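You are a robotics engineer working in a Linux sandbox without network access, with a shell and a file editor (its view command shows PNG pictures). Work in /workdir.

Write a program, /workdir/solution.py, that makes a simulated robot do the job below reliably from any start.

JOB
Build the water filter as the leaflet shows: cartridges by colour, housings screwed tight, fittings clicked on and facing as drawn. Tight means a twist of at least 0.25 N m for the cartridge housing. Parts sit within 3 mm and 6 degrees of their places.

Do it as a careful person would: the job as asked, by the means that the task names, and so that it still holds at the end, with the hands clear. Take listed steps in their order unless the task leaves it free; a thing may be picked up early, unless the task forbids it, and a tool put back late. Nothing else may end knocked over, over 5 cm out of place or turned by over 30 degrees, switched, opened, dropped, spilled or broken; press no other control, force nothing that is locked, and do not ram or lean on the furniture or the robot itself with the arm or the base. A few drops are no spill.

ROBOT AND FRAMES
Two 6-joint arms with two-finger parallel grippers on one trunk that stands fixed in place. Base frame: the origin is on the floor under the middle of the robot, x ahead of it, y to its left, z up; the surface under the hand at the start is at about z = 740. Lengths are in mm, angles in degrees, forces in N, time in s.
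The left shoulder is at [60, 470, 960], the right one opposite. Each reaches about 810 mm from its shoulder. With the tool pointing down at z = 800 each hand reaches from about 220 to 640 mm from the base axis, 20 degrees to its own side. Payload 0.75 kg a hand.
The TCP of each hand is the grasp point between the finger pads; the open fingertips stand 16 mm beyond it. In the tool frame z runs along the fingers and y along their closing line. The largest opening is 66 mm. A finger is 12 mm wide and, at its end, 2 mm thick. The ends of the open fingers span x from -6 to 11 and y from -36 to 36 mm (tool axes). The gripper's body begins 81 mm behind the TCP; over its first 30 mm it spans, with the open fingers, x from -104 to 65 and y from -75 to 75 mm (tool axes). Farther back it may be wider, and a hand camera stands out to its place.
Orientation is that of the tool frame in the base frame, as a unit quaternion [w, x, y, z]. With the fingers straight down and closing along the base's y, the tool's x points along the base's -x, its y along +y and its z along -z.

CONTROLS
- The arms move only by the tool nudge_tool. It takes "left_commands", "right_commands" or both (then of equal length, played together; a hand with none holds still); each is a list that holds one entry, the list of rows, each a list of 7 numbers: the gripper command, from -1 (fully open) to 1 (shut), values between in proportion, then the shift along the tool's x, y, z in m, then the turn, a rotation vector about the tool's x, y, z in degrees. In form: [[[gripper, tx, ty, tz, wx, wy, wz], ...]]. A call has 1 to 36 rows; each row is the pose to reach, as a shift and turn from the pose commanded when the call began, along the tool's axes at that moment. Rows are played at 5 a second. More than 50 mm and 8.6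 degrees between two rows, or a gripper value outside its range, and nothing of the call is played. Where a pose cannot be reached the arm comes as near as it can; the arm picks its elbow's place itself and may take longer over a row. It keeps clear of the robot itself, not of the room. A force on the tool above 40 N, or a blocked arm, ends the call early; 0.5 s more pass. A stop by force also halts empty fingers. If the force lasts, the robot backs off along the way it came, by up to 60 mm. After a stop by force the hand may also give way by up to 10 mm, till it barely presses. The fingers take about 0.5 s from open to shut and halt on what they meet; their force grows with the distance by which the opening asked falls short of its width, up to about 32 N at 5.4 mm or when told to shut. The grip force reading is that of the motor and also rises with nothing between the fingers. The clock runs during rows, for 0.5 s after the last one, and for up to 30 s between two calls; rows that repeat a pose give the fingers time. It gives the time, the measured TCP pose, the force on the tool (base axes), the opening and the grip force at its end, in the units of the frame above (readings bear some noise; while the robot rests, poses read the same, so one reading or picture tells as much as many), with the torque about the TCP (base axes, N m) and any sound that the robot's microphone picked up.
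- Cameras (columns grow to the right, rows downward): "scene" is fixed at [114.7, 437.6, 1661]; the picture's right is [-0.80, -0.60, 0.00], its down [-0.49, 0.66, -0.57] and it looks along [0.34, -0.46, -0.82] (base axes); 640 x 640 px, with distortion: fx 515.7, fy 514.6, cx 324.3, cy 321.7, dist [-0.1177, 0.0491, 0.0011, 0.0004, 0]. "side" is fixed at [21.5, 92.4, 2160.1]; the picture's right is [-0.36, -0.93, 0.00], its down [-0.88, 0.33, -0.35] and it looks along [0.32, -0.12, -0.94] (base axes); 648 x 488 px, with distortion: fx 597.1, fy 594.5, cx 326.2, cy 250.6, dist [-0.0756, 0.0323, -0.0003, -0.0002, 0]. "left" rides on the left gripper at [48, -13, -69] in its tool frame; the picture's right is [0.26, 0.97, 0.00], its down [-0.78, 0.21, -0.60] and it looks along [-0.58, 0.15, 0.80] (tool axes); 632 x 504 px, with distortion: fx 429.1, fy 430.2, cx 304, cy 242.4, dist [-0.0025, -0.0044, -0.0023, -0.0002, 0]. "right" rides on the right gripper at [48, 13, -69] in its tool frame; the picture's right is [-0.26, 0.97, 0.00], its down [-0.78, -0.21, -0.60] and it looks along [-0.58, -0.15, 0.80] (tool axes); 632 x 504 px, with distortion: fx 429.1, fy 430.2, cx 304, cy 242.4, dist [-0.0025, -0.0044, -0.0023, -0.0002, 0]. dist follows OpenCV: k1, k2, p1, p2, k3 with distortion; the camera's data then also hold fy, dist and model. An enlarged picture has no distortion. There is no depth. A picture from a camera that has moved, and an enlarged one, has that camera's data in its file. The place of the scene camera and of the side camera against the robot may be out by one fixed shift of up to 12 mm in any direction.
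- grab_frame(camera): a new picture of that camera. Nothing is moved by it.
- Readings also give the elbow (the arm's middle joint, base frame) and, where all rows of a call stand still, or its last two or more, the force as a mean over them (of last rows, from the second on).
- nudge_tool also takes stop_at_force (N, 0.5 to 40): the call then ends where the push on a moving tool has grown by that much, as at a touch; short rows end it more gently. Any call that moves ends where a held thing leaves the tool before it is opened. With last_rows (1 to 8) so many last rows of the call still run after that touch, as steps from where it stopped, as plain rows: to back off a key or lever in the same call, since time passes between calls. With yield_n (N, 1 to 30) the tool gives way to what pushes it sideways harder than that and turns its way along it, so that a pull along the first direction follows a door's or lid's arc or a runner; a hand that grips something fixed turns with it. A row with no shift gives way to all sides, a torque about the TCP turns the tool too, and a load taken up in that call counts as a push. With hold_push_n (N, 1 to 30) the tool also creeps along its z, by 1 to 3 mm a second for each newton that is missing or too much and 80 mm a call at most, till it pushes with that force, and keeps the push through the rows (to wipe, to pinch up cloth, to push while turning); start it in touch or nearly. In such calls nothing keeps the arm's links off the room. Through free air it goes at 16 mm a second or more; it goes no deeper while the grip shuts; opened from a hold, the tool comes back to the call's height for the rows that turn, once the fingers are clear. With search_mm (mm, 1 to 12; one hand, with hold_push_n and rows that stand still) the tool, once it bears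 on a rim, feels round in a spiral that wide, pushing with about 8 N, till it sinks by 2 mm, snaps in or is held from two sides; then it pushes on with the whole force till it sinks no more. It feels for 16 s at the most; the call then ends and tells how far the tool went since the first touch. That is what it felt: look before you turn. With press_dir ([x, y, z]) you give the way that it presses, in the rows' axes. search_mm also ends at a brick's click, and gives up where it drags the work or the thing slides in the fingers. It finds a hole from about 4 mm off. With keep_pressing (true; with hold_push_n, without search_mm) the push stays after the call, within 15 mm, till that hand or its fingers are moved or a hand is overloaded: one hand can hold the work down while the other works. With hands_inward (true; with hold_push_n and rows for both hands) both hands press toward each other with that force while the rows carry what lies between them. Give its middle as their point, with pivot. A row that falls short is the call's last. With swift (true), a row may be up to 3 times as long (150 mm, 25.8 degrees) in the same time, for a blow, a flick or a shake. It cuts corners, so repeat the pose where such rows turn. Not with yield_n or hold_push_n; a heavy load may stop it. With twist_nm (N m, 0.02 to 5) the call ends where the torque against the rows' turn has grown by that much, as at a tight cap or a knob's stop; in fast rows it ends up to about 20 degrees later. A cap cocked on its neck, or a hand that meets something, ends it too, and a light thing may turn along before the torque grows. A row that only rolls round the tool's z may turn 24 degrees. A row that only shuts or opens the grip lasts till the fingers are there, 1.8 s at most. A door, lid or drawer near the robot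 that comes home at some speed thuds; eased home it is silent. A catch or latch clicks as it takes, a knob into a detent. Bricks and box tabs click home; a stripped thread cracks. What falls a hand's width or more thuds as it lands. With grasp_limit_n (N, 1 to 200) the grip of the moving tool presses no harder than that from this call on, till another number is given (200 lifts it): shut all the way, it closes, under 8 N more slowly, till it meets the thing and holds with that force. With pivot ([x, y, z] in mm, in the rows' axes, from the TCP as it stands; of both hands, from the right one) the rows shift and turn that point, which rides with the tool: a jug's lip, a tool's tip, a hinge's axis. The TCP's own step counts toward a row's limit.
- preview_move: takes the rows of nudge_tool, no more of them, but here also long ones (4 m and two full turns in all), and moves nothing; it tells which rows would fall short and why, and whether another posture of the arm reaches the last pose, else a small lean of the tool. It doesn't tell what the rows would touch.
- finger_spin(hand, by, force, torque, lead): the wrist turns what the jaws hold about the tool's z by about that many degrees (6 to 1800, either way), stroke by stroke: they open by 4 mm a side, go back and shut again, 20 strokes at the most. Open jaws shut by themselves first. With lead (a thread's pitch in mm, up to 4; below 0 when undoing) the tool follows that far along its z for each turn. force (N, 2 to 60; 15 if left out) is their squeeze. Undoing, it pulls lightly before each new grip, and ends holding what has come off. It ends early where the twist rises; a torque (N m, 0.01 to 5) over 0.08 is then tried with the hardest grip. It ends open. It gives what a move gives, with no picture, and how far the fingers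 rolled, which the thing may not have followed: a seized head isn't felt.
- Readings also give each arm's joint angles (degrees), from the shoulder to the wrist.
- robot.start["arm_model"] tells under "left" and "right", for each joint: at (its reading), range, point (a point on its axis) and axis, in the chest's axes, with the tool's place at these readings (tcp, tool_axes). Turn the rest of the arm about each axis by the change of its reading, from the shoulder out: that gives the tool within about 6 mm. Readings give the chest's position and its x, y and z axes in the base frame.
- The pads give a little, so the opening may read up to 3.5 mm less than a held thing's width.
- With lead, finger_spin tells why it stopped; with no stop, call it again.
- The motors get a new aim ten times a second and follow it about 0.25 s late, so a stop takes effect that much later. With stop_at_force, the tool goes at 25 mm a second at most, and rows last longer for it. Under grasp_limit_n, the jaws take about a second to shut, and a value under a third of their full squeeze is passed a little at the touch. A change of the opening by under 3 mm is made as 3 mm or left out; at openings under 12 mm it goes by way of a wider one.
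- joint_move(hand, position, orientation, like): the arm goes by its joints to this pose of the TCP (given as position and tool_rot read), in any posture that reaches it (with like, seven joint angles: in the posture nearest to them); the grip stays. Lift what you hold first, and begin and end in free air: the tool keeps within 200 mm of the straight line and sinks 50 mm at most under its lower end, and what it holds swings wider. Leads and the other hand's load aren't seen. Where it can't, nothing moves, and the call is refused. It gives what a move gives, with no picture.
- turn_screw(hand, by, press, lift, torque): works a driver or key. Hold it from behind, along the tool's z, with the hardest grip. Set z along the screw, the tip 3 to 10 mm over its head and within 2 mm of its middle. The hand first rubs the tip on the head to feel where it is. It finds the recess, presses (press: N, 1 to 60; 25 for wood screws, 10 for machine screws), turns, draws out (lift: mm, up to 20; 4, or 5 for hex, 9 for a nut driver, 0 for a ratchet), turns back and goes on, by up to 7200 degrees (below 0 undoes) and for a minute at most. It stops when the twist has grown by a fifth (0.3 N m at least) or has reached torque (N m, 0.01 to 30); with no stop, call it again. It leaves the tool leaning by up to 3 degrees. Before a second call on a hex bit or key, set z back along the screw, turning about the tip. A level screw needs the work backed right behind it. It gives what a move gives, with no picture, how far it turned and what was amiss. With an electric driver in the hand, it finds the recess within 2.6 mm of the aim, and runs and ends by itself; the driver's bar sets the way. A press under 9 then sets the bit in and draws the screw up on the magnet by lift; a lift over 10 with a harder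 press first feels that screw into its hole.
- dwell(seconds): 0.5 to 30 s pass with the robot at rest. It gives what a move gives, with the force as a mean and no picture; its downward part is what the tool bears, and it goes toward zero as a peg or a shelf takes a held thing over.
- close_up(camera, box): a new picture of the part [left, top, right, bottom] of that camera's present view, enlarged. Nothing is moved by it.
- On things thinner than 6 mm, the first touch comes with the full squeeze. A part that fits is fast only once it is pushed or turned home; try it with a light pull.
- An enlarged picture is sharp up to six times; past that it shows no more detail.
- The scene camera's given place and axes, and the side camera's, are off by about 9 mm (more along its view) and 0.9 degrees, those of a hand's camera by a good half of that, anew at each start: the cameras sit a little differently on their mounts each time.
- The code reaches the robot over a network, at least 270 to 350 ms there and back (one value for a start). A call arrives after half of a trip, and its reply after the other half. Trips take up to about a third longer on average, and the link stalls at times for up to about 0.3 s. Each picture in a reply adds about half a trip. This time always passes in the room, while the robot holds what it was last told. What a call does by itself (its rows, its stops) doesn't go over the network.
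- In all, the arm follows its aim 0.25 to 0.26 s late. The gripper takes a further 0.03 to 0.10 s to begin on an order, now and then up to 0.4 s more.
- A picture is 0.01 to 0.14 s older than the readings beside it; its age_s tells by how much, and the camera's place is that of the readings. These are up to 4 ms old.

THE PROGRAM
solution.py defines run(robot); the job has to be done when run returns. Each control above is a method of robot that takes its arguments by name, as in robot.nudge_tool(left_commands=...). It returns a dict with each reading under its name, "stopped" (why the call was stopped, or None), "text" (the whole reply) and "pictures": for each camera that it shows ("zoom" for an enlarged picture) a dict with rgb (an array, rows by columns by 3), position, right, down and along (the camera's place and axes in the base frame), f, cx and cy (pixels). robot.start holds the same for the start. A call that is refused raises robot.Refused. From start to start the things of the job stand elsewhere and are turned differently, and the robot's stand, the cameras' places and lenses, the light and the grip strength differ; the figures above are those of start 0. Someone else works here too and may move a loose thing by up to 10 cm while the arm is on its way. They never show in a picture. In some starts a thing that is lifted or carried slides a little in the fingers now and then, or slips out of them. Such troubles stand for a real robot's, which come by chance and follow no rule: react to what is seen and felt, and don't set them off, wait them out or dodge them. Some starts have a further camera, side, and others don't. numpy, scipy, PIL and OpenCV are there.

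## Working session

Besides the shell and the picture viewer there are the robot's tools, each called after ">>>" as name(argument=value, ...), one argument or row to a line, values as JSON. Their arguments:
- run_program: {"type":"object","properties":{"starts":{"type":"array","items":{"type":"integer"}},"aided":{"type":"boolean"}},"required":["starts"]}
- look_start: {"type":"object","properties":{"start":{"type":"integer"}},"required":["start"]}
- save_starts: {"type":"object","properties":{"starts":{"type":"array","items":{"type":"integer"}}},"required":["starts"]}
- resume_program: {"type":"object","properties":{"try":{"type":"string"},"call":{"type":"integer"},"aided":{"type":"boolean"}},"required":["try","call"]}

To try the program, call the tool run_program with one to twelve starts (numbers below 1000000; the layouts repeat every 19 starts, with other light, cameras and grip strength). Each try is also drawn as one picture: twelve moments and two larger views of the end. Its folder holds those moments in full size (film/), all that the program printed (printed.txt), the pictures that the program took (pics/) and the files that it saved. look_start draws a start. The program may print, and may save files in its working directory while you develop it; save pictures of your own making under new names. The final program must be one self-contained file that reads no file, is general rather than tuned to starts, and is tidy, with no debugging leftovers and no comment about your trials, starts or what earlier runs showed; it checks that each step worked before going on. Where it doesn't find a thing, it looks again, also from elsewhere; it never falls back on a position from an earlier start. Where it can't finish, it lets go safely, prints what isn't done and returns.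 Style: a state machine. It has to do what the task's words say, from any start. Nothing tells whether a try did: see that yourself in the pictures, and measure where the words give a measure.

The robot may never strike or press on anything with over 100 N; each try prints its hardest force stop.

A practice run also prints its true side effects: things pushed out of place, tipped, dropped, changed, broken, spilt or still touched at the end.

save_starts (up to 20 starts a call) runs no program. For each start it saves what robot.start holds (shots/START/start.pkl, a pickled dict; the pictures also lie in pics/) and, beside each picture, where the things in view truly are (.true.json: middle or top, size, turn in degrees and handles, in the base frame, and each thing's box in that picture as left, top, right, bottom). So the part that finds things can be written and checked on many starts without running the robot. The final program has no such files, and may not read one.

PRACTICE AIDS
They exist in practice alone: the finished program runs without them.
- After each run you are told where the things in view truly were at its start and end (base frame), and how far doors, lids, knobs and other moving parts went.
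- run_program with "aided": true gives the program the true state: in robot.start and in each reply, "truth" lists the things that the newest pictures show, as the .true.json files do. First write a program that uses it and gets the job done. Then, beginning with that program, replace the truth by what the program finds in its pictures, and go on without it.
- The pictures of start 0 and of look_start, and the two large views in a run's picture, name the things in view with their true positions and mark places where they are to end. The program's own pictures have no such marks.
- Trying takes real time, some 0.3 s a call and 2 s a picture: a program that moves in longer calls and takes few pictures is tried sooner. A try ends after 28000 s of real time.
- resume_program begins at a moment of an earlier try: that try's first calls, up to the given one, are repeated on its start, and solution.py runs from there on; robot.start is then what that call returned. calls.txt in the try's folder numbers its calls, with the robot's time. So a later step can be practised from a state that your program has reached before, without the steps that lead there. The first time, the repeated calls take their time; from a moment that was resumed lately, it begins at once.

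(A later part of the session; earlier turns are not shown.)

```bash
cd /workdir && cat src/h_world.py src/i_planner.py
```

```text
# ---------------------------------------------------------------- what is where

KIT = ["base", "leaflet", "rack", "seal", "housing", "plug", "cap", "gauge", "strainer", "resin", "carbon",
       "sediment", "elbow", "faucet", "stand", "collar"]
FIXTURES = {"base", "leaflet", "rack", "stand"}
FLOORS = {"seal": (0, 24), "faucet": (0, 7)}
STANDING = np.array([0.01, 0.01, 2, 8, 8, 0.01])
PINNED = np.array([0.5, 0.5, 0.3, 0.15, 0.15, 0.01])
LYING = np.array([0.01, 0.01, 0.1, 0.03, 0.03, 0.01])


def judge(views, kind, T, others, reach=0.0, turns=(0,)):
    """Fits a resting thing in the views that show it best; its quality is the mean of their own fits."""
    shape = SHAPES[kind]
    stiffness = STANDING if abs(T[2, 2]) > 0.99 and kind != "faucet" else LYING
    centre = apply(T, shape.centre)
    views = [view for view in views if view.inside(view.pixels(centre), -shape.size * view.scale(centre) / 2)]
    outlines = [Outline(view, shape, T, others) for view in views]
    worth = [len(o) ** 2 / o.whole * np.sqrt(o.view.scale(centre)) for o in outlines]
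    views = [views[i] for i in np.argsort(worth)[::-1][:4] if worth[i] > 0.3 * max(worth)]
    if views and reach:
        T = search(views, shape, T, reach, turns, others, 1)[0][1]
    fit = fit_pose(views, shape, T, stiffness, others, reach=6, rounds=5)
    if fit.quality > 0.15:
        fit = fit_pose(views, shape, fit.pose, stiffness, others, anchor=T, rounds=4)
        fits = [fit_pose([view], shape, fit.pose, np.full(6, 0.3), others, reach=3, rounds=3) for view in views]
        fit.seen = sum(own.seen for own in fits)
        fit.quality = sum(own.quality * own.seen for own in fits) / (fit.seen + 0.1)
    return fit


def rocked(views, kind, fit, others):
    """A poor fit of a lying thing tried again with the thing tipped a little: it may rest on something."""
    if fit.pose[2, 2] > 0.9 or not 0.35 < fit.quality < 0.75:
        return fit
    shape = SHAPES[kind]
    tipped = [moved(fit.pose, np.r_[0, 0, 0, axis * 9], apply(fit.pose, shape.centre)) for axis in round_z(*range(0, 360, 60))]
    other = best(judge(views, kind, shifted(T, Z * (TABLE - apply(T, shape.cloud)[:, 2].min())), others, 5) for T in tipped)
    return other if other.quality > fit.quality + 0.03 else fit


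def colouring(views, shape, T, others):
    """How well a shape at a pose has its colours."""
    marks = np.concatenate([view.shows(shape, T, others) for view in views])
    return marks.sum() / (len(marks) + 1)


def facing(views, shape, place, others):
    """The fit of a thing that stands on a pin, where it may have turned any way and may lean a little."""
    poses = place @ pose(R=about(2, np.arange(0, 360, 5))) @ np.array([np.eye(4), LEANING])[:, None]
    scores = np.array([[search(views, shape, T, 2.5, (0,), others, 1)[0][0] for T in row] for row in poses])
    peaks = scores * (scores >= np.roll(scores, 1, 1)) * (scores >= np.roll(scores, -1, 1))
    fits = []
    for T in poses.reshape(-1, 4, 4)[np.argsort(-peaks, None)[:6]]:
        T = fit_pose(views, shape, T, PINNED, others, reach=6, pivot=Z * 7).pose
        own = [fit_pose([view], shape, T, PINNED, others, reach=3, rounds=5, pivot=Z * 7) for view in views]
        sure = np.array([fit.quality ** 2 / (np.linalg.inv(fit.information + np.diag(PINNED))[5, 5] + 0.3) for fit in own])
        turn = sure @ [difference(T, fit.pose)[5] for fit in own] / (sure.sum() + 1e-6)
        seen = sum(fit.seen for fit in own)
        fits.append(Fit(turned(T, turn), sum(fit.quality * fit.seen for fit in own) / (seen + 0.1), seen))
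    return max(fits, key=lambda fit: fit.quality + 0.3 * colouring(views, shape, fit.pose, others))


class Thing:
    """A thing of the kit; it has no pose while it is lost or held, and a seat once it is mounted."""

    def __init__(self, kind):
        self.kind, self.shape = kind, SHAPES[kind]
        self.pose = self.seat = None
        self.travel = 0.0

    @property
    def centre(self):
        return apply(self.pose, self.shape.centre)


class World:
    """The things on the table, as far as they are known."""

    def __init__(self):
        self.things = [Thing(kind) for kind in KIT for _ in range(COUNTS.get(kind, 1))]
        self.base = self.things[0]
        self.inland = None

    @property
    def surveyed(self):
        return self.inland is not None

    def of(self, kind):
        return [thing for thing in self.things if thing.kind == kind]

    def known(self, *but):
        return [thing for thing in self.things if thing.pose is not None and thing not in but]

    def loose(self, *but):
        return [thing for thing in self.known(*but) if not thing.seat and thing.kind not in FIXTURES]

    def missing(self):
        return {thing for thing in self.things if thing.pose is None}

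    def others(self, *but):
        return [(thing.shape, thing.pose) for thing in self.known(*but)]

    def move_base(self, T):
        self.base.pose = levelled(T, TABLE)
        for thing in self.known():
            if thing.seat:
                thing.pose = thing.seat.pose(self.base.pose)

    def overlaps(self, shape, T):
        points = apply(T, shape.marks[::3, :3])
        return any((other.distance(apply(inverse(P), points)) < -1).mean() > 0.12 for other, P in self.others()
                   if norm(apply(P, other.centre) - apply(T, shape.centre)) < other.size + shape.size)

    def covers(self, thing):
        """The loose things that lie on a thing."""
        points = apply(thing.pose, thing.shape.cloud)
        return [other for other in self.loose(thing) if other.centre[2] > thing.centre[2] - 6
                and other.shape.hides(apply(inverse(other.pose), points),
                                      apply(inverse(other.pose), thing.centre + Z * 1e5), 0).any()]

    def locate_base(self, views):
        """Follows the base if it has been pushed."""
        fit = judge(views, "base", self.base.pose, self.others(self.base), 12, range(-4, 5, 2))
        if fit.seen > 0.3:
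            base = fit.pose if fit.quality > 0.5 else spot_base(views)
            if base is not None and norm(difference(self.base.pose, base) * [1, 1, 0, 0, 0, 3]) > 1.5:
                self.move_base(base)

    def locate_stand(self, views):
        """Follows the faucet's stand likewise; if it is not near its place, it is lost."""
        stand = self.of("stand")[0]
        if stand.pose is not None:
            fit = judge(views, "stand", stand.pose, self.others(stand), 15)
            if fit.seen > 0.7:
                stand.pose = levelled(fit.pose, TABLE) if fit.quality > 0.4 else None

    def review(self, views):
        """Brings all things up to date; one that is not in its place is lost."""
        self.locate_base(views)
        self.locate_stand(views)
        for thing in self.loose():
            fit = judge(views, thing.kind, thing.pose, self.others(thing))
            if fit.seen > 0.7:
                thing.pose = fit.pose if fit.quality > 0.45 else None

    def find(self, views, anywhere=False, least=0.48):
        """Looks over the table for things that have no pose; with anywhere, also on the base and the rack."""
        overhead = Overhead(views)
        if not self.surveyed:
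            self.inland = overhead.table(self.base.pose[:3, 3])
        explained = set(self.of("rack") + self.of("faucet") + [self.base] * anywhere)
        for kind in KIT:
            wanted = [thing for thing in self.of(kind) if thing.pose is None]
            if wanted:
                for thing in set(self.known()) - explained:
                    overhead.explain(thing.shape, thing.pose)
                    explained.add(thing)
                for fit in self.sightings(overhead, kind, len(wanted), anywhere):
                    if wanted and fit.quality > least and not self.overlaps(SHAPES[kind], fit.pose):
                        thing = wanted.pop()
                        thing.pose = rocked(views, kind, fit, self.others()).pose
                        if kind == "faucet" and thing.pose[2, 2] > 0.9:
                            thing.travel = STAND_PIN

    def sightings(self, overhead, kind, count, anywhere):
        """Fits of a kind of thing at its likeliest places, best first."""
        free = PLACES[..., 0] > self.base.pose[0, 3] + 100 if kind == "leaflet" else self.inland > 20
        floors = [(TABLE + height, free) for height in FLOORS.get(kind, (0,))]
        for host, height in ((self.base, DECK), (self.of("rack")[0], 16)):
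            if anywhere and kind not in FIXTURES and host.pose is not None:
                level = np.dstack([PLACES, np.full(free.shape, TABLE + 8)])
                floors.append((TABLE + height, host.shape.distance(apply(inverse(host.pose), level)) < 0))
        rests = [1, 2] if kind == "faucet" else range(len(RESTS[kind]))
        reach, turns, more = (18, range(-15, 16, 5), 9) if kind == "faucet" else (0, (), 5)
        guesses = [guess for rest in rests for floor, where in floors
                   for guess in overhead.candidates(kind, rest, more + count, where, floor)]
        guesses = [(score, T) for score, T in guesses if score > 0.15 and not self.overlaps(SHAPES[kind], T)]
        guesses.sort(key=lambda guess: -guess[0])
        stand = self.of("stand")[0].pose
        if kind == "faucet" and stand is not None:
            guesses[1:1] = [(0.5, stand @ ON_STAND @ pose(R=about(2, turn)) @ LEANING) for turn in range(0, 360, 20)]
        fits = [(score, judge(overhead.views, kind, T, self.others(), reach, turns))
                for score, T in guesses[:5 * more] if score > 0.4 * guesses[0][0]]
        fits.sort(key=lambda pair: -pair[1].quality - 0.3 * pair[0] - 0.08 * (pair[1].pose[2, 2] > 0.99))
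        return [fit for _, fit in fits]


class Terrain:
    """Height maps of the things and the robot's deck, widened by four margins; beside the table may be walls."""

    def __init__(self, world, *but, more=()):
        height = np.full(np.multiply(PLACES.shape[:2], 2), 0 if world.surveyed else 130, np.float32)
        for shape, T in [*world.others(*but), *more]:
            points = apply(T, shape.cloud)
            rows, columns = cells(np.array([points.min(0) - 2, points.max(0) + 4]), 2)
            patch = height[slice(*rows), slice(*columns)]
            if patch.size:
                places = (np.moveaxis(np.indices(patch.shape), 0, -1) + [rows[0], columns[0]]) * CELL / 2 + CORNER
                places = np.c_[places.reshape(-1, 2), np.full(patch.size, TABLE)]
                into = inverse(T)
                top = shape.crossing(apply(into, places), apply(into, places.mean(0) + Z * 1e5), 0) * 1e5
                np.maximum(patch, top.reshape(patch.shape), out=patch, casting="unsafe")
        along = world.inland[60:120].any(0) if world.surveyed else abs(PLACES[0, :, 1]) < 640
        beside = cv2.dilate(np.uint8(along)[None], np.ones((1, 19)))[0] == 0
        height[np.repeat(PLACES[:, 0, 0] < 188, 2)] = 110
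        height[:, np.repeat(beside, 2)] = 900
        self.maps = TABLE + np.array([cv2.dilate(height, cv2.getStructuringElement(cv2.MORPH_ELLIPSE, (size, size)))
                                      for size in (3, 5, 11, 21)])
        self.room = cv2.distanceTransform(np.uint8(height == 0), cv2.DIST_L2, 5) * CELL / 2

    def gap(self, points, margin):
        """How far points are above the map of a margin."""
        return points[..., 2] - self.maps[(margin, *cells(points, 2))]


# ---------------------------------------------------------------- planning

BACK = 45.0
BULGES = np.array([[-104, 0, -120], [68, 0, -85], [0, 76, -85], [0, -76, -85]])


# Where a thing may be gripped: point, closing lines, width, depth on the pads, cost.
SITES = {
    **{name: [((0, 0, 73), [Y], 36, 6, 0), ((0, 0, 46), [Y], 36, 6, 0.6)] for name in STATIONS},
    "housing": [((0, 0, 100), [Y], 55, 6, 0), ((0, 0, 58), [Y], 50.5, 6, 0.3), ((0, 0, 58), [Y], 50.5, 12, 0.9),
                ((0, 0, 8), [Y], 55.4, 8, 0.7)],
    "seal": [((0, 24.8, 2.3), [Y], 6, 10.5, 0), ((0, 24.8, 2.3), [Y], 6, 13.5, 1.5)],
    "plug": [((0, 0, 15.5), [Y], 22.8, 12.5, 0), ((0, 0, 17), [Y], 22.8, 13, 0.5)],
    "strainer": [((0, 0, 18), [Y], 19.6, 12.5, 0), ((0, 0, 19.5), [Y], 19.6, 13, 0.5)],
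    "cap": [((0, 0, 14), [Y], 29, 9, 0)],
    "collar": [((0, 0, 5.5), [Y], 35.6, 12.5, 0), ((0, 0, 7), [Y], 35.6, 13, 0.5)],
    "gauge": [((0, 0, 45), [X], 42, 10.5, 0), ((0, 0, 47), [Y], 16.2, 8, 0), ((0, 0, 12), round_z(), 26, 11, 0.6),
              ((0, 0, 45), round_y(-50, -35, -18, 18, 35, 50), 42, 11.5, 0.5)],
    "elbow": [((0, 0, 29), round_z(75, 90, 105), 31, 8, 0), ((-8, 0, 33.8), [X], 47.3, 12.5, 0.8),
              ((0, 0, 13), round_z(), 31, 10, 0.4), ((0, 0, 22), [Z], 44, 10, 0.8)],
    "faucet": [((0, 0, 40), round_z(), 10.8, 11.5, 0), ((0, 0, 52), round_z(), 10.8, 11.5, 0.5),
               ((0, 0, 80), round_z(), 10.8, 12, 0.9), ((0, 0, 17), round_z(), 32, 9, 0),
               ((33, 0, 124.8), [Z], 10.8, 12.5, 3)],
}
STOPOVER_RESTS = {"housing": [0, 1], "gauge": [0, 1], "elbow": [0, 1, 2], "faucet": [1, 2], "strainer": [0, 1],
                  **{name: [0, 1] for name in STATIONS}}


@lru_cache(None)
def hand_cloud(hand, opening):
    """Points on a hand, and for each the margin that it has to keep."""
    solids = hand_shape(hand, opening).solids
    points = np.vstack([solid.surface(7.0 if index < 2 else 18.0) for index, solid in enumerate(solids)])
    points = points[(points[:, 2] > -25) | (np.arange(len(points)) % 3 == 0) | (points[:, 2] < -74)]
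    points = np.random.default_rng(0).permutation(points).astype(np.float32)
    return points, (points[:, 2] < -25).astype(int)


@lru_cache(None)
def grasps(kind):
    """Tool poses in the frame of a thing that the open hand can enter, with width, opening and cost."""
    found = []
    for point, lines, width, depth, cost in SITES[kind]:
        opening = min(round(width) + (8 if kind == "seal" else 12), OPEN)
        points = hand_shape("left", opening).cloud
        points = np.vstack([points[points[:, 2] > -130] - Z * back for back in (0, 12, 25)])
        shut = fingers_shape(round(width) + 4).cloud
        margin = np.where((shut[:, 2] < -12) & (kind == "elbow"), 3.5, 0.5)
        for line, slant, flip in product(lines, range(-180, 180, 5 if kind in ROUND else 10), (0, 180)):
            R = align(Y, line) @ about(1, 180 + slant) @ about(2, flip)
            T = pose(point - R @ [TIP[0], 0, depth], R)
            if (SHAPES[kind].distance(apply(T, shut)) > margin).all() and SHAPES[kind].distance(apply(T, points)).min() > 2.5:
                found.append((T, width, opening, cost))
    return tuple(map(np.array, zip(*found)))


def clearance_cost(hand, tools, opening, terrain):
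    """The cost of the hand's nearness to things at these poses; infinite where it would touch."""
    points, margins = hand_cloud(hand, opening)
    cost = np.zeros(len(tools))
    for part in (slice(0, 40), slice(40, None)):
        for index in np.array_split(np.flatnonzero(cost < np.inf), len(tools) // 2000 + 1):
            at = apply(tools[index].astype(np.float32), points[part])
            for wider, (least, price) in enumerate((((-2.6, 3), np.inf), ((0.5, 7), 1.2), ((1.5, 14), 0.4))):
                near = (terrain.gap(at, margins[part] + wider) < np.take(least, margins[part])).any(1)
                cost[index[near]] = np.maximum(cost[index[near]], price)
                index, at = index[~near], at[~near]
    return cost


def forearm_gap(hand, q, terrain):
    """How far the forearm stays above the things."""
    _, elbow, wrist, _ = chain(hand, q)
    return terrain.gap(np.linspace(wrist, elbow, 10)[1:7], 3).min(0) - 40


def posture_cost(arm, tools):
    """The cost of the arm's posture at these poses; infinite where it has none."""
    q = arm.joints(tools)
    lean = angle(tools[..., :3, 2], -Z)
    gaze = angle(tools[..., :3, :3] @ arm.mount[:3, 2], -Z)
    cost = ((lean / 50) ** 2 + (np.maximum(gaze - 60, 0) / 35) ** 2 + (tools[..., 2, 1] / 0.45) ** 2
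            + (np.maximum(62 - q[..., 2], 0) / 20) ** 2
            + (np.maximum(28 - q[..., 4], 0) / 12) ** 2 + (np.maximum(12 - joint_margin(q), 0) / 8) ** 2)
    cramped = norm(apply(tools, BULGES) - SHOULDER[arm.hand]).min(-1) < 115
    return np.where((joint_margin(q) > 1.5) & (lean < 95) & ~cramped, cost, np.inf)


def tool_cost(arm, tools, opening, lift, terrain):
    """The cost of working at these poses, coming along the tool and leaving upward or the other way round."""
    cost = posture_cost(arm, tools)
    index = np.flatnonzero(cost < np.inf)
    behind = tools[index] @ pose(-Z * BACK)
    reached = np.minimum(joint_margin(arm.joints(behind)), joint_margin(arm.joints(shifted(tools[index], Z * lift))))
    cost[index[(reached < 0.5) | (forearm_gap(arm.hand, arm.joints(tools[index]), terrain) < 0)]] = np.inf
    for back in (0, BACK):
        index = np.flatnonzero(cost < np.inf)
        cost[index] += clearance_cost(arm.hand, tools[index] @ pose(-Z * back), opening, terrain)
    return cost


class Places:
    """Places for a thing, each with the poses that are as good as one another there."""

    def __init__(self, poses, travel=0.0, host=None, cost=0.0):
        self.poses, self.travel, self.host, self.cost = np.array(poses), travel, host, cost

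    def costs(self, arm, holds, openings, terrain):
        """The cost of each place, pose and hold."""
        cost = np.full((*self.poses.shape[:2], len(holds)), np.inf)
        tilts = (self.poses[0, :, None] @ holds)[..., 2, :3]
        level = ((abs(tilts[..., 1]) < 0.66) & (tilts[..., 2] < 0.1)).any(0)
        for opening in set(openings[level]):
            index = np.flatnonzero(level & (openings == opening))
            tools = self.poses[:, :, None] @ holds[index]
            cost[..., index] = tool_cost(arm, tools.reshape(-1, 4, 4), opening, self.travel + 25,
                                         terrain).reshape(tools.shape[:3])
        return cost


def equivalents(kind, T, step=10):
    """The poses that look like T: a round thing may be turned about its axis."""
    if kind not in ROUND:
        return T[None]
    if abs(T[2, 2]) > 0.9:
        return T @ pose(R=about(2, np.arange(0, 360, step)))
    across = unit(np.cross(Z, T[:3, 2]))
    return pose(T[:3, 3], np.c_[np.cross(across, T[:3, 2]), across, T[:3, 2]] @ about(2, np.arange(-40, 41, 10)))


def stopovers(world, thing, terrain, away_from=None):
    """Places on the table, or on the stand, where a thing can wait."""
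    kind, turns = thing.kind, pose(R=about(2, np.arange(0, 360, 30)))
    room = np.minimum(terrain.room[::2, ::2], world.inland - 25)
    room[(PLACES[..., 0] < 280) | (np.min([norm(PLACES - at[:2]) for at in SHOULDER.values()], 0) > 620)] = 0
    if away_from is not None:
        room[norm(PLACES - away_from[:2]) < 190] = 0
    spots = []
    while room.max() > 25 and len(spots) < 70:
        spots.append(PLACES[np.unravel_index(room.argmax(), room.shape)])
        room[norm(PLACES - spots[-1]) < 35 + 0.1 * abs(spots[-1][1])] = 0
    spots = pose(np.c_[np.reshape(spots, (-1, 2)), np.full(len(spots), TABLE)])
    found = []
    for index in STOPOVER_RESTS.get(kind, [0]):
        poses = shifted(spots[:, None] @ turns @ RESTS[kind][index], Z * 3 * (kind == "seal"))
        points = apply(poses, thing.shape.cloud[::3])
        free = (terrain.room[cells(points, 2)] > 12).all(-1) & (world.inland[cells(points)] > 30).all(-1)
        if kind in ROUND and index == 0:
            poses = [equivalents(kind, T, 20) for T in poses[free.all(1), 0]]
        else:
            poses = poses[free][:, None]
        if len(poses):
            found.append(Places(poses, cost=0.5 * (index > 0)))
    stand = world.of("stand")[0]
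    if kind == "faucet" and stand.pose is not None:
        found.append(Places((levelled(stand.pose, TABLE) @ ON_STAND @ turns)[:, None], STAND_PIN, stand, 1.5))
    return found


class Transfer:
    """One move of a thing: the arm, the hold, the pose it is taken at, and where it goes."""

    def __init__(self, arm, hold, width, opening, source, places, poses, cost):
        self.arm, self.hold, self.width, self.opening = arm, hold, width, opening
        self.source, self.places, self.poses, self.cost = source, places, poses, cost


def refuge(arm, world, thing, hold, width, opening):
    """The transfer that puts a held thing down where that is easiest, or None."""
    terrain, options = Terrain(world), []
    for places in stopovers(world, thing, terrain):
        for rise in (0, 8):
            cost = Places(shifted(places.poses, Z * rise), places.travel).costs(arm, hold[None], np.array([opening]), terrain)
            cost = cost.min((1, 2)) + places.cost + rise
            options.append((cost.min(), places, shifted(places.poses[cost.argmin()], Z * rise)))
    cost, places, poses = min(options, key=lambda option: option[0], default=(np.inf, None, None))
    return Transfer(arm, hold, width, opening, None, places, poses, cost) if cost < np.inf else None


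def pick_cost(arms, thing, terrain):
    """The cost of taking a thing with each of its equivalent poses, each arm and each hold. A housing is
    heavy enough to swing down in fingers that hold it by one end."""
    holds, _, openings, _ = grasps(thing.kind)
    source = Places([equivalents(thing.kind, thing.pose)], thing.travel)
    lever = norm(apply(thing.pose @ holds, TIP / 2)[:, :2] - thing.centre[:2]) * (thing.kind == "housing")
    return np.stack([source.costs(arm, holds, openings, terrain)[0] for arm in arms], 1) + (lever / 27) ** 2


def plan(arms, world, thing, goal, terrain, ahead=None, away_from=None):
    """The first transfer of the cheapest chain that brings a thing to the goal, or None. Given the
    terrain that lies ahead, the thing is only brought to where it can wait for that time."""
    holds, widths, openings, own = grasps(thing.kind)

    def step(places):
        costs = [places.costs(arm, holds, openings, ahead or terrain).min(1) for arm in arms]
        return np.stack(costs, 1) + places.cost + own

    first = pick_cost(arms, thing, terrain)
    if first.min() == np.inf:
        return None
    stops, onward = [goal], step(goal)
    if ahead or (first.min(0) + onward).min() > 4.5:
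        stops += stopovers(world, thing, ahead or terrain, away_from)
        steps = np.concatenate([onward, *map(step, stops[1:])])
        rest = np.r_[0, np.full(len(steps) - 1, np.inf)]
        for _ in range(3):
            rest = np.minimum(rest, 3 + (steps + (steps + rest[:, None, None]).min(0)).min((1, 2)))
        rest[0] = np.inf if ahead else 0
        onward = steps + rest[:, None, None]
    total = first.min(0) + onward
    if total.min() == np.inf:
        return None
    place, hand, hold = np.unravel_index(total.argmin(), total.shape)
    places, poses = [(places, poses) for places in stops for poses in places.poses][place]
    source = equivalents(thing.kind, thing.pose)[first[:, hand, hold].argmin()]
    return Transfer(arms[hand], holds[hold], widths[hold], openings[hold], source, places, poses, total.min())
```

```bash
cd /workdir && cat src/j_skills.py
```

```text
# ---------------------------------------------------------------- skills

PARK = np.array([0, -50, 125, 0, 90, 0.0])
SURVEY = np.array([[19, 21, 72, -46, 95, -109], [7, 24, 59, -23, 102, -57], [-2, 4, 84, -11, 113, -24],
                   [-14, 9, 81, 27, 89, 102], [11, 17, 74, 27, 57, 95], [19, -11, 113, 45, 53, 82],
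                   [42, 20, 66, 24, 99, 53], [20, 6, 88, 27, 103, 10]], float)
HELD = np.array([1.5] * 3 + [2.0] * 3)
SWAYING = np.array([1.0] * 3 + [0.25] * 3)
SLIPPED = np.array([0.2] * 3 + [0.1] * 3)
SEATED = np.array([0.3] * 3 + [0.5, 0.5, 0.1])
FIXED = np.array([0.4, 0.4, 1, 8, 8, 4])
PECKS = np.vstack([np.zeros((4, 3)), round_z(0, 120, 240, 60, 180, 300) * 1.5])
PRESSING = (about(2, np.arange(0, 360, 15))[:, None] @ about(1, np.arange(120, 241, 10))).reshape(-1, 3, 3)
SQUEEZE = {"seal": 10.0}
PUSHES = {"plug": (5,), "faucet": (12, 17, 21) + (24,) * 9, **dict.fromkeys(("gauge", "elbow", "cap"), (12, 17, 21, 25))}
TIGHT = 0.38


def ascent(hand, q, level):
    """Joint readings on the way straight up to a level, the wrist kept as it is."""
    path = [q]
    while (rise := level - forward(hand, path[-1])[2, 3]) > 3 and len(path) < 20:
        J = jacobian(hand, path[-1])[:3, :3]
        step = np.linalg.solve(J.T @ J + 0.01 * np.eye(3), J[2] * min(rise, 25))
        path.append(np.r_[np.clip(path[-1][:3] + step, *JOINT_RANGE[:3].T), q[3:]])
    return path


class Worker:
    """What the robot does with one arm at a time, while the other is parked."""

    def __init__(self, robot):
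        self.rig, self.world = Rig(robot), World()
        self.arms = list(self.rig.arms.values())
        self.load = self.hold = self.gripped = None
        self.scene_known = False

    # Getting about

    def use(self, arm):
        if arm is not self.arm:
            self.travel(PARK)
            self.arm = arm

    def travel(self, goal):
        """Goes to joint readings: up, across at the lowest level that is clear, and down."""
        arm, hand = self.arm, self.arm.hand
        if joint_margin(goal) < -4:
            raise Mishap("a pose is out of reach")
        cloud = hand_cloud(hand, round(arm.width))[0]
        if self.load:
            cloud = np.vstack([cloud, apply(inverse(self.hold), self.load.shape.cloud)])
        terrain, routes = Terrain(self.world), []
        for level in np.arange(TABLE + 40, TABLE + 400, 25):
            up, down = ascent(hand, arm.q, level), ascent(hand, goal, level)
            across = np.linspace(up[-1], down[-1], int(stride(hand, up[-1], down[-1], 15)) + 2)
            gap = min(terrain.gap(apply(arm.tool_at(across), cloud), 3).min(), forearm_gap(hand, across, terrain).min())
            routes.append((gap - 0.01 * level, up[1:] + down[::-1]))
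            if gap > 25:
                break
        arm.follow(max(routes, key=lambda route: route[0])[1])

    def look_from(self, postures):
        views = []
        for q in postures:
            self.travel(q)
            views.append(self.arm.look())
        return views

    def look_round(self, point, count):
        """Pictures of a place from as different sides as the arm can get to."""
        arm, terrain = self.arm, Terrain(self.world)
        q = viewpoints(arm, point, [250, 320], [10, 25, 40, 52])
        tools = arm.tool_at(q)
        q = q[(tools[:, 2, 3] > TABLE + 165) & (tools[:, 0, 3] < 600) & (q[:, 2] < 138) & (q[:, 4] > 20)
              & (abs(q[:, 3]) < 100) & (abs(q[:, 5]) < 130)]
        q = q[terrain.gap(apply(arm.tool_at(q), arm.shape.cloud[::5]), 3).min(1, initial=99) > 25]
        chosen, tour = [], [arm.q]
        for _ in range(min(count, len(q))):
            apart = np.min([norm((q - other) * [2, 2, 1.5, 1, 1, 0.6]) for other in chosen or tour], 0)
            chosen.append(q[apart.argmax() if chosen else apart.argmin()])
        while chosen:
            tour.append(chosen.pop(np.argmin([abs(other - tour[-1]).max() for other in chosen])))
        return self.look_from(tour[1:])

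    # Looking closely

    def view_load(self):
        """A picture of the load. The faucet's thin, mirroring tube is better seen from afar, unless the arm hides it."""
        if self.load.kind == "faucet" and self.scene_known:
            view = self.rig.overlook(apply(self.load_pose, Z * 50), 120)
            outline = Outline(view, self.load.shape, self.load_pose, self.world.others())
            if len(outline) > 0.3 * outline.whole:
                return view
        return self.arm.look()

    def observe(self, thing, expected):
        """The pose of a loose thing that should rest before the hand's camera. How a fitting on a pin is
        turned is known better than this one view could tell."""
        views, others, kind = [self.arm.look()], self.world.others(thing), thing.kind
        if kind in FACING and expected[2, 2] > 0.9 and (thing.travel or kind == "faucet"):
            fit = fit_pose(views, thing.shape, expected, np.r_[PINNED[:5], 3], others, pivot=Z * 7)
        elif (fit := judge(views, kind, expected, others)).quality < 0.7:
            floor = np.r_[apply(expected, thing.shape.centre)[:2], apply(expected, thing.shape.cloud)[:, 2].min()]
            starts = [(expected, range(-30, 31, 6))] + [(shifted(rest, floor), range(0, 360, 10)) for rest in RESTS[kind]]
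            fits = [judge(views, kind, T, others, 25, (0,) if kind in ROUND and abs(T[2, 2]) > 0.99 else turns)
                    for T, turns in starts]
            fit = rocked(views, kind, max([fit, *fits], key=lambda other: other.quality + 0.08 * (other is fit) + 0.1 * (
                colouring(views, thing.shape, other.pose, others) + (norm(difference(expected, other.pose)[3:]) < 40))), others)
        thing.pose = fit.pose if fit.quality > 0.45 else None
        if thing.pose is None:
            raise Mishap(f"the {kind} is not where it was")
        return fit.pose

    def observe_on_pin(self, thing, host, local):
        """Finds from several sides how a fitting stands on a pin of its host."""
        world = self.world
        views = self.look_round(thing.centre, 4)
        (world.locate_base if host is world.base else world.locate_stand)(views)
        fit = Fit(None) if host.pose is None else facing(views, thing.shape, host.pose @ local, world.others(thing))
        thing.pose = fit.pose if fit.quality > 0.55 else None
        if thing.pose is None:
            raise Mishap(f"the {thing.kind} is not on its pin")

    def regard_load(self, view):
        """Finds how the load sits in the fingers: as it was gripped, unless it has clearly slid or turned."""
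        kind, shape, tool, others = self.load.kind, self.load.shape, self.arm.tool, self.world.others()
        grip, anchor = apply(self.gripped, TIP / 2), tool @ inverse(self.gripped)
        fit = fit_pose([view], shape, self.load_pose, SWAYING if view.far else HELD, others, anchor=anchor, pivot=grip)
        if view.far:
            starts = [moved(anchor, np.r_[view.pose[:3, :2] @ shift, turn], apply(anchor, grip))
                      for shift in ((0, 0), (3, 0), (-3, 0), (0, 3), (0, -3)) for turn in (0 * Z, *np.eye(3) * 6, *np.eye(3) * -6)]
            fit = max([fit, *(fit_pose([view], shape, T, SWAYING, others, anchor=anchor, pivot=grip) for T in starts)],
                      key=lambda fit: fit.quality - 0.012 * norm(difference(anchor, fit.pose, grip)))
        elif fit.quality < (0.4 if kind == "faucet" else 0.8 if kind in FACING else 0.7) and fit.seen > 0.2:
            starts = [tool @ moved(np.eye(4), np.array([x, 0, z, 0, turn, 0.0]), TIP / 2) @ inverse(self.hold)
                      for x, z, turn in product((-5, 0, 5), (-4, 0, 4), (-15, 0, 15))]
            starts += [self.load_pose @ pose(R=about(2, turn)) for turn in (-10, -5, 5, 10) if kind in FACING]
            slid = max([fit, *(fit_pose([view], shape, T, SLIPPED, others, pivot=grip) for T in starts)],
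                       key=lambda other: other.quality + 0.08 * (other is fit) - 0.013 * norm(difference(fit.pose, other.pose, grip)))
            if slid is not fit and slid.quality > (0.7 if kind == "faucet" else 0.45):
                fit, self.gripped = slid, inverse(slid.pose) @ tool
        if fit.quality > 0.4:
            self.hold = inverse(fit.pose) @ tool
        elif fit.seen > 0.4:
            raise Mishap(f"the {kind} is not seen in the fingers")

    def regard_host(self, view, host):
        """The pose, as this view has it, of the base or of the faucet's stand."""
        others = self.world.others(host) + ([(self.load.shape, self.load_pose)] if self.load else [])
        fit = fit_pose([view], host.shape, host.pose, FIXED, others, reach=5)
        if fit.quality < 0.55 and fit.seen < 0.15:
            return host.pose
        if fit.quality < 0.55:
            starts = search([view], host.shape, host.pose, 25, range(-6, 7, 2), others)
            pushed = best(fit_pose([view], host.shape, T, FIXED / 4, others) for _, T in starts)
            fit = pushed if pushed.quality > fit.quality + 0.15 else fit
        if fit.quality < 0.35:
            host.pose = None if host.kind == "stand" else host.pose
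            raise Mishap(f"the {host.kind} is not where it was")
        shift = norm(apply(fit.pose, host.shape.cloud) - apply(host.pose, host.shape.cloud)).max()
        if host is self.world.base and shift > 2.5:
            self.world.move_base(fit.pose)
        elif host.kind == "stand" and shift > 4:
            host.pose = levelled(fit.pose, TABLE)
        return fit.pose

    def inspect(self, views, thing, wanted, released):
        """The fit of a part that has been let go, and whether it sits as wanted."""
        others = self.world.others(thing)
        fit = fit_pose(views, thing.shape, wanted, SEATED, others)
        if fit.quality < 0.75:
            askew = [moved(wanted, np.r_[0, 0, 7, tilt * 15], wanted[:3, 3]) for tilt in round_z(*range(0, 360, 45))]
            other = best(fit_pose(views, thing.shape, T, SLIPPED / 4, others) for T in (released, *askew))
            fit = other if other.quality > fit.quality + 0.15 else fit
        miss = difference(wanted, fit.pose)[:3]
        if thing.kind == "housing":
            miss[2] -= np.clip(miss[2], 0, 6)
        return fit, fit.quality > 0.45 and norm(miss) < 2.4 and angle(wanted[:3, 2], fit.pose[:3, 2]) < 5

    def line_up(self, host, local):
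        """Looks at the load and at its host; returns the pose that the load is to get."""
        view = self.view_load()
        self.regard_load(view)
        return self.regard_host(view, host) @ local

    # Handling

    @property
    def load_pose(self):
        return self.arm.tool @ inverse(self.hold)

    def height_over(self, target):
        return self.load_pose[2, 3] - target[2, 3]

    def bring(self, target, shift, within=(1.5, 2)):
        self.arm.settle(shifted(target, shift) @ self.hold, inverse(self.hold)[:3, 3], within)

    def lower(self, target, height, force=0.0):
        self.arm.glide(shifted(target, Z * height) @ self.hold, free=False, push=-Z * force)

    def grip(self, thing, transfer):
        """Takes hold of a thing, unless it rests so differently that the move has to be planned anew."""
        self.use(transfer.arm)
        arm = self.arm
        arm.jaws(transfer.opening)
        self.travel(arm.joints(transfer.source @ transfer.hold @ pose(-Z * BACK)))
        source = self.observe(thing, transfer.source)
        change = difference(transfer.source, source, thing.shape.centre)
        if norm(change[:3]) > 7 or norm(change[3:]) > 9:
            return False
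        tool = source @ transfer.hold
        arm.settle(tool @ pose(-Z * BACK / 2), within=(2.5, 4), way=tool[:3, 2])
        arm.settle(tool, within=(1.6, 1.2), way=tool[:3, 2])
        arm.jaws(0, SQUEEZE.get(thing.kind, 200.0), 6)
        if not -4.5 < arm.width - transfer.width < 3:
            self.let_go(transfer.opening)
            raise Mishap(f"the fingers missed the {thing.kind}")
        offset = inverse(transfer.hold) @ inverse(source) @ arm.tool
        self.hold = self.gripped = transfer.hold @ pose(-Y * offset[1, 3]) @ offset
        self.load, thing.pose = thing, None
        return True

    def lift(self):
        """Draws the load straight off what it rests on."""
        arm, source = self.arm, self.load_pose
        if self.load.travel and source[2, 2] > 0.99:
            arm.glide(levelled(source, source[2, 3] + 2) @ self.hold, free=False)
        arm.glide(shifted(arm.tool, Z * (self.load.travel + 25)))
        self.load.travel = 0.0
        self.regard_load(self.view_load())

    def let_go(self, opening):
        arm = self.arm
        if self.load:
            self.load.pose, self.load = self.load_pose, None
        arm.jaws(opening, rows=4)
        arm.glide(arm.tool @ pose(-Z * BACK))

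    def back_off(self):
        """Lets go of whatever is between the fingers; a load that hangs in the air is lowered first."""
        arm = self.arm
        if self.load:
            drop = Terrain(self.world).gap(apply(self.load_pose, self.load.shape.cloud), 0).min()
            arm.glide(shifted(arm.tool, -Z * max(drop - 3, 0)), free=False)
        if self.load or arm.tool[2, 3] < TABLE + 160:
            lost = self.load
            self.let_go(min(arm.width + 12, OPEN))
            if lost:
                lost.pose = None

    def carry(self, transfer):
        """Brings the load over its place; returns the pose chosen there."""
        terrain = Terrain(self.world, transfer.places.host)
        places = Places([transfer.poses], transfer.places.travel)
        holds = np.array([self.hold, transfer.hold])
        actual, planned = places.costs(self.arm, holds, np.full(2, transfer.opening), terrain)[0].T
        tools = transfer.poses @ self.hold
        cost = np.minimum(actual, planned + 2 + posture_cost(self.arm, tools)
                          + posture_cost(self.arm, shifted(tools, Z * (places.travel + 25))))
        if cost.min() == np.inf:
            raise Mishap(f"the {self.load.kind} sits badly in the fingers")
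        target = transfer.poses[cost.argmin()]
        self.travel(self.arm.joints(shifted(target, Z * (places.travel + 25)) @ self.hold))
        return target

    def set_down(self, target):
        self.regard_load(self.view_load())
        self.bring(target, Z * 6, (3, 3))
        self.lower(target, -3)
        self.arm.relax()

    def sink(self, target):
        """Lowers the load bit by bit till it rests on something; returns its height over the target."""
        height = self.height_over(target)
        while height > -2 and self.height_over(target) < height + 3.2:
            height = max(height - 5.5, -2)
            self.lower(target, height)
        return self.height_over(target)

    def insert(self, host, local, travel, entry):
        """Lowers the load onto or into its host; it is clear of it at travel, and fits closely below entry."""
        target = self.line_up(host, local)
        for height in sorted({travel, entry}, reverse=True):
            self.bring(target, Z * (height + 6))
            target = self.line_up(host, local)
        for count, peck in enumerate(PECKS):
            self.bring(target, peck + Z * (entry + 3.5), (1.8, 1.8))
            if self.sink(shifted(target, peck)) > entry - 3 and count % 3 == 2:
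                self.arm.seek()
                if self.height_over(target) < entry - 3:
                    self.sink(target)
            if self.height_over(target) < min(0.55 * entry, entry if count > 1 or self.load.kind in CLICKING else 4):
                return target
            if self.load.kind == "faucet":
                felt = shifted(self.load_pose, Z * np.clip(entry + 0.5 - self.height_over(target), -3, 3))
                self.hold = inverse(felt) @ self.arm.tool
            self.arm.glide(shifted(target, Z * (entry + 7)) @ self.hold)
            self.gripped = self.hold
            target = self.line_up(host, local)
        raise Mishap(f"the {self.load.kind} does not go on")

    def push_home(self, target, forces):
        """Pushes with one force after the other till the load clicks; the fingers may slide down on it."""
        target = pose(np.r_[self.load_pose[:2, 3], target[2, 3]], target[:3, :3])
        for force in forces:
            if not self.rig.clicked:
                self.lower(target, min(self.height_over(target) - 1, -3), force)

    def poise_seal(self, local):
        """Holds the seal level over its boss, the inner fingertip just clear of the boss's top."""
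        base = self.world.base
        self.bring(self.line_up(base, local), Z * 16)
        target = self.line_up(base, local)
        lowest = apply(target @ self.hold, fingers_shape(6).cloud)[:, 2].min()
        self.arm.settle(shifted(target, Z * (TABLE + DECK + 15.6 - lowest)) @ self.hold, inverse(self.hold)[:3, 3],
                        (0.8, 1.8), tries=8)

    def hover(self, thing, tools, opening, cost):
        """Takes a hand to just over the best of these poses for pressing on a part; returns that pose."""
        base, terrain = self.world.base, Terrain(self.world, thing)
        cost = np.array([cost + tool_cost(arm, tools, opening, 28, terrain) + 0.5 * (arm is not self.arm) for arm in self.arms])
        if cost.min() == np.inf:
            raise Mishap(f"no arm can press the {thing.kind}")
        hand, index = np.unravel_index(cost.argmin(), cost.shape)
        self.use(self.arms[hand])
        arm, local = self.arm, inverse(base.pose) @ tools[index]
        arm.jaws(opening)
        self.travel(arm.joints(shifted(tools[index], Z * 28)))
        arm.settle(shifted(tools[index], Z * 14), within=(3, 4))
        tool = self.regard_host(arm.look(), base) @ local
        arm.settle(shifted(tool, Z * 4), within=(0.9, 3), tries=6)
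        return tool

    def press_seal(self, seal, local, force):
        """Comes down with a finger on each side of the boss, one over the high side of a seal that has
        wedged on it, and presses the seal onto the deck."""
        R, high = PRESSING, unit(seal.pose[:3, 2] * [-1, -1, 0])
        along = R[:, :, 1] @ high
        middle = apply(self.world.base.pose, local[:3, 3]) + 5 * high - 6.7 * along[:, None] * R[:, :, 1]
        tool = self.hover(seal, pose(middle + Z * 22 - R @ TIP, R), 48, 4 * (1 - along ** 2))
        self.arm.glide(shifted(tool, -Z * 16), free=False)
        self.arm.glide(shifted(self.arm.tool, -Z * 3), free=False, push=-Z * force)
        self.arm.glide(self.arm.tool @ pose(-Z * BACK))

    def press_top(self, thing, local):
        """Presses on the top of a fitting with the shut fingers, harder and harder, till it clicks."""
        R, top = PRESSING, apply(self.world.base.pose @ local, Z * (thing.shape.cloud[:, 2].max() + 1))
        lowest = TIP - X * np.clip(R[:, 2, :1] * 20, -4.5, 4.5)
        tool = self.hover(thing, pose(top - np.einsum("nij,nj->ni", R, lowest), R), 0, 0)
        self.arm.glide(shifted(tool, -Z * 2), free=False)
        for force in PUSHES[thing.kind]:
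            if not self.rig.clicked:
                self.arm.glide(shifted(self.arm.tool, -Z * 2), free=False, push=-Z * force)
        self.arm.relax()
        self.arm.glide(shifted(self.arm.tool, Z * 25))

    def best_stroke(self, housing):
        """The arm and the tool poses of a long and easy clockwise stroke on a housing's cap."""
        holds = grasps("housing")[0] @ pose(X * TIP[0])
        holds = holds[(holds[:, 2, 3] > 90) & (holds[:, 2, 2] < -0.6)]
        poses = equivalents("housing", housing.pose)[::-1]
        terrain, options = Terrain(self.world, housing), []
        for arm, count in product(self.arms, (19, 13, 10, 7, 5)):
            windows = (np.arange(len(poses))[:, None] + np.arange(count)) % len(poses)
            cost = Places([poses]).costs(arm, holds, np.full(len(holds), OPEN), terrain)[0][windows].max(1)
            q = arm.joints(poses[:, None] @ holds)[windows]
            cost[~(abs(np.diff(q, axis=1)).max((1, 3)) < 25)] = np.inf
            start, hold = np.unravel_index(cost.argmin(), cost.shape)
            options.append((cost.min() + 25 / count + 0.5 * (arm is not self.arm), arm, poses[windows[start]] @ holds[hold]))
        cost, arm, tools = min(options, key=lambda option: option[0])
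        if cost == np.inf:
            raise Mishap("no arm can turn the housing")
        return arm, inverse(housing.pose) @ tools

    def screw(self, housing):
        """Turns a housing stroke by stroke; tells whether it has come tight."""
        arm, stroke = self.best_stroke(housing)
        self.use(arm)
        arm.jaws(OPEN)
        self.travel(arm.joints(housing.pose @ stroke[0] @ pose(-Z * BACK)))
        place = shifted(self.regard_host(arm.look(), self.world.base) @ housing.seat.local, Z * 3)
        arm.settle(place @ stroke[0] @ pose(-Z * BACK / 2), within=(1.5, 3))
        twists, tight = [], False
        for turned_so_far in range(0, 1200, 10 * len(stroke) - 10):
            arm.settle(place @ stroke[0], within=(1.2, 2))
            arm.jaws(0, rows=5)
            if abs(arm.width - 55) > 4:
                raise Mishap("the fingers missed the housing")
            place = self.centred(place)
            tools = place @ stroke
            done, tight = self.turn(tools, 3 if turned_so_far < 450 else 1, twists)
            arm.relax()
            place = self.centred(place)
            arm.jaws(OPEN)
            if tight:
                break
            arm.follow(arm.joints(place @ stroke[done::-1]))
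        arm.glide(arm.tool @ pose(-Z * BACK))
        return tight

    def centred(self, place):
        """A place moved to midway between the shut fingers."""
        tool = self.arm.tool
        across = unit(tool[:3, 1] * [1, 1, 0])
        return shifted(place, across * np.clip((tool[:3, 3] - place[:3, 3]) @ across, -3, 3))

    def turn(self, tools, pace, twists):
        """One stroke, so many poses at a time, under a light push. The twist is measured against that
        of the free thread; returns the last pose reached and whether the twist was that of a tight one."""
        path = [moved(a, difference(a, b) * share, a[:3, 3]) for a, b in zip(tools, tools[1:]) for share in (0.5, 1)]
        for first in range(0, len(path), 2 * pace):
            self.arm.follow(self.arm.joints(np.array(path[first:first + 2 * pace])), push=-Z * 3)
            twists.append(self.arm.torque[2])
            over = np.array(twists[-3:]) - min(np.median(twists), 0.2)
            if over[-1] > TIGHT or (len(over) == 3 and over.min() > 0.75 * TIGHT):
                return first // 2, True
        return len(tools) - 1, False
```

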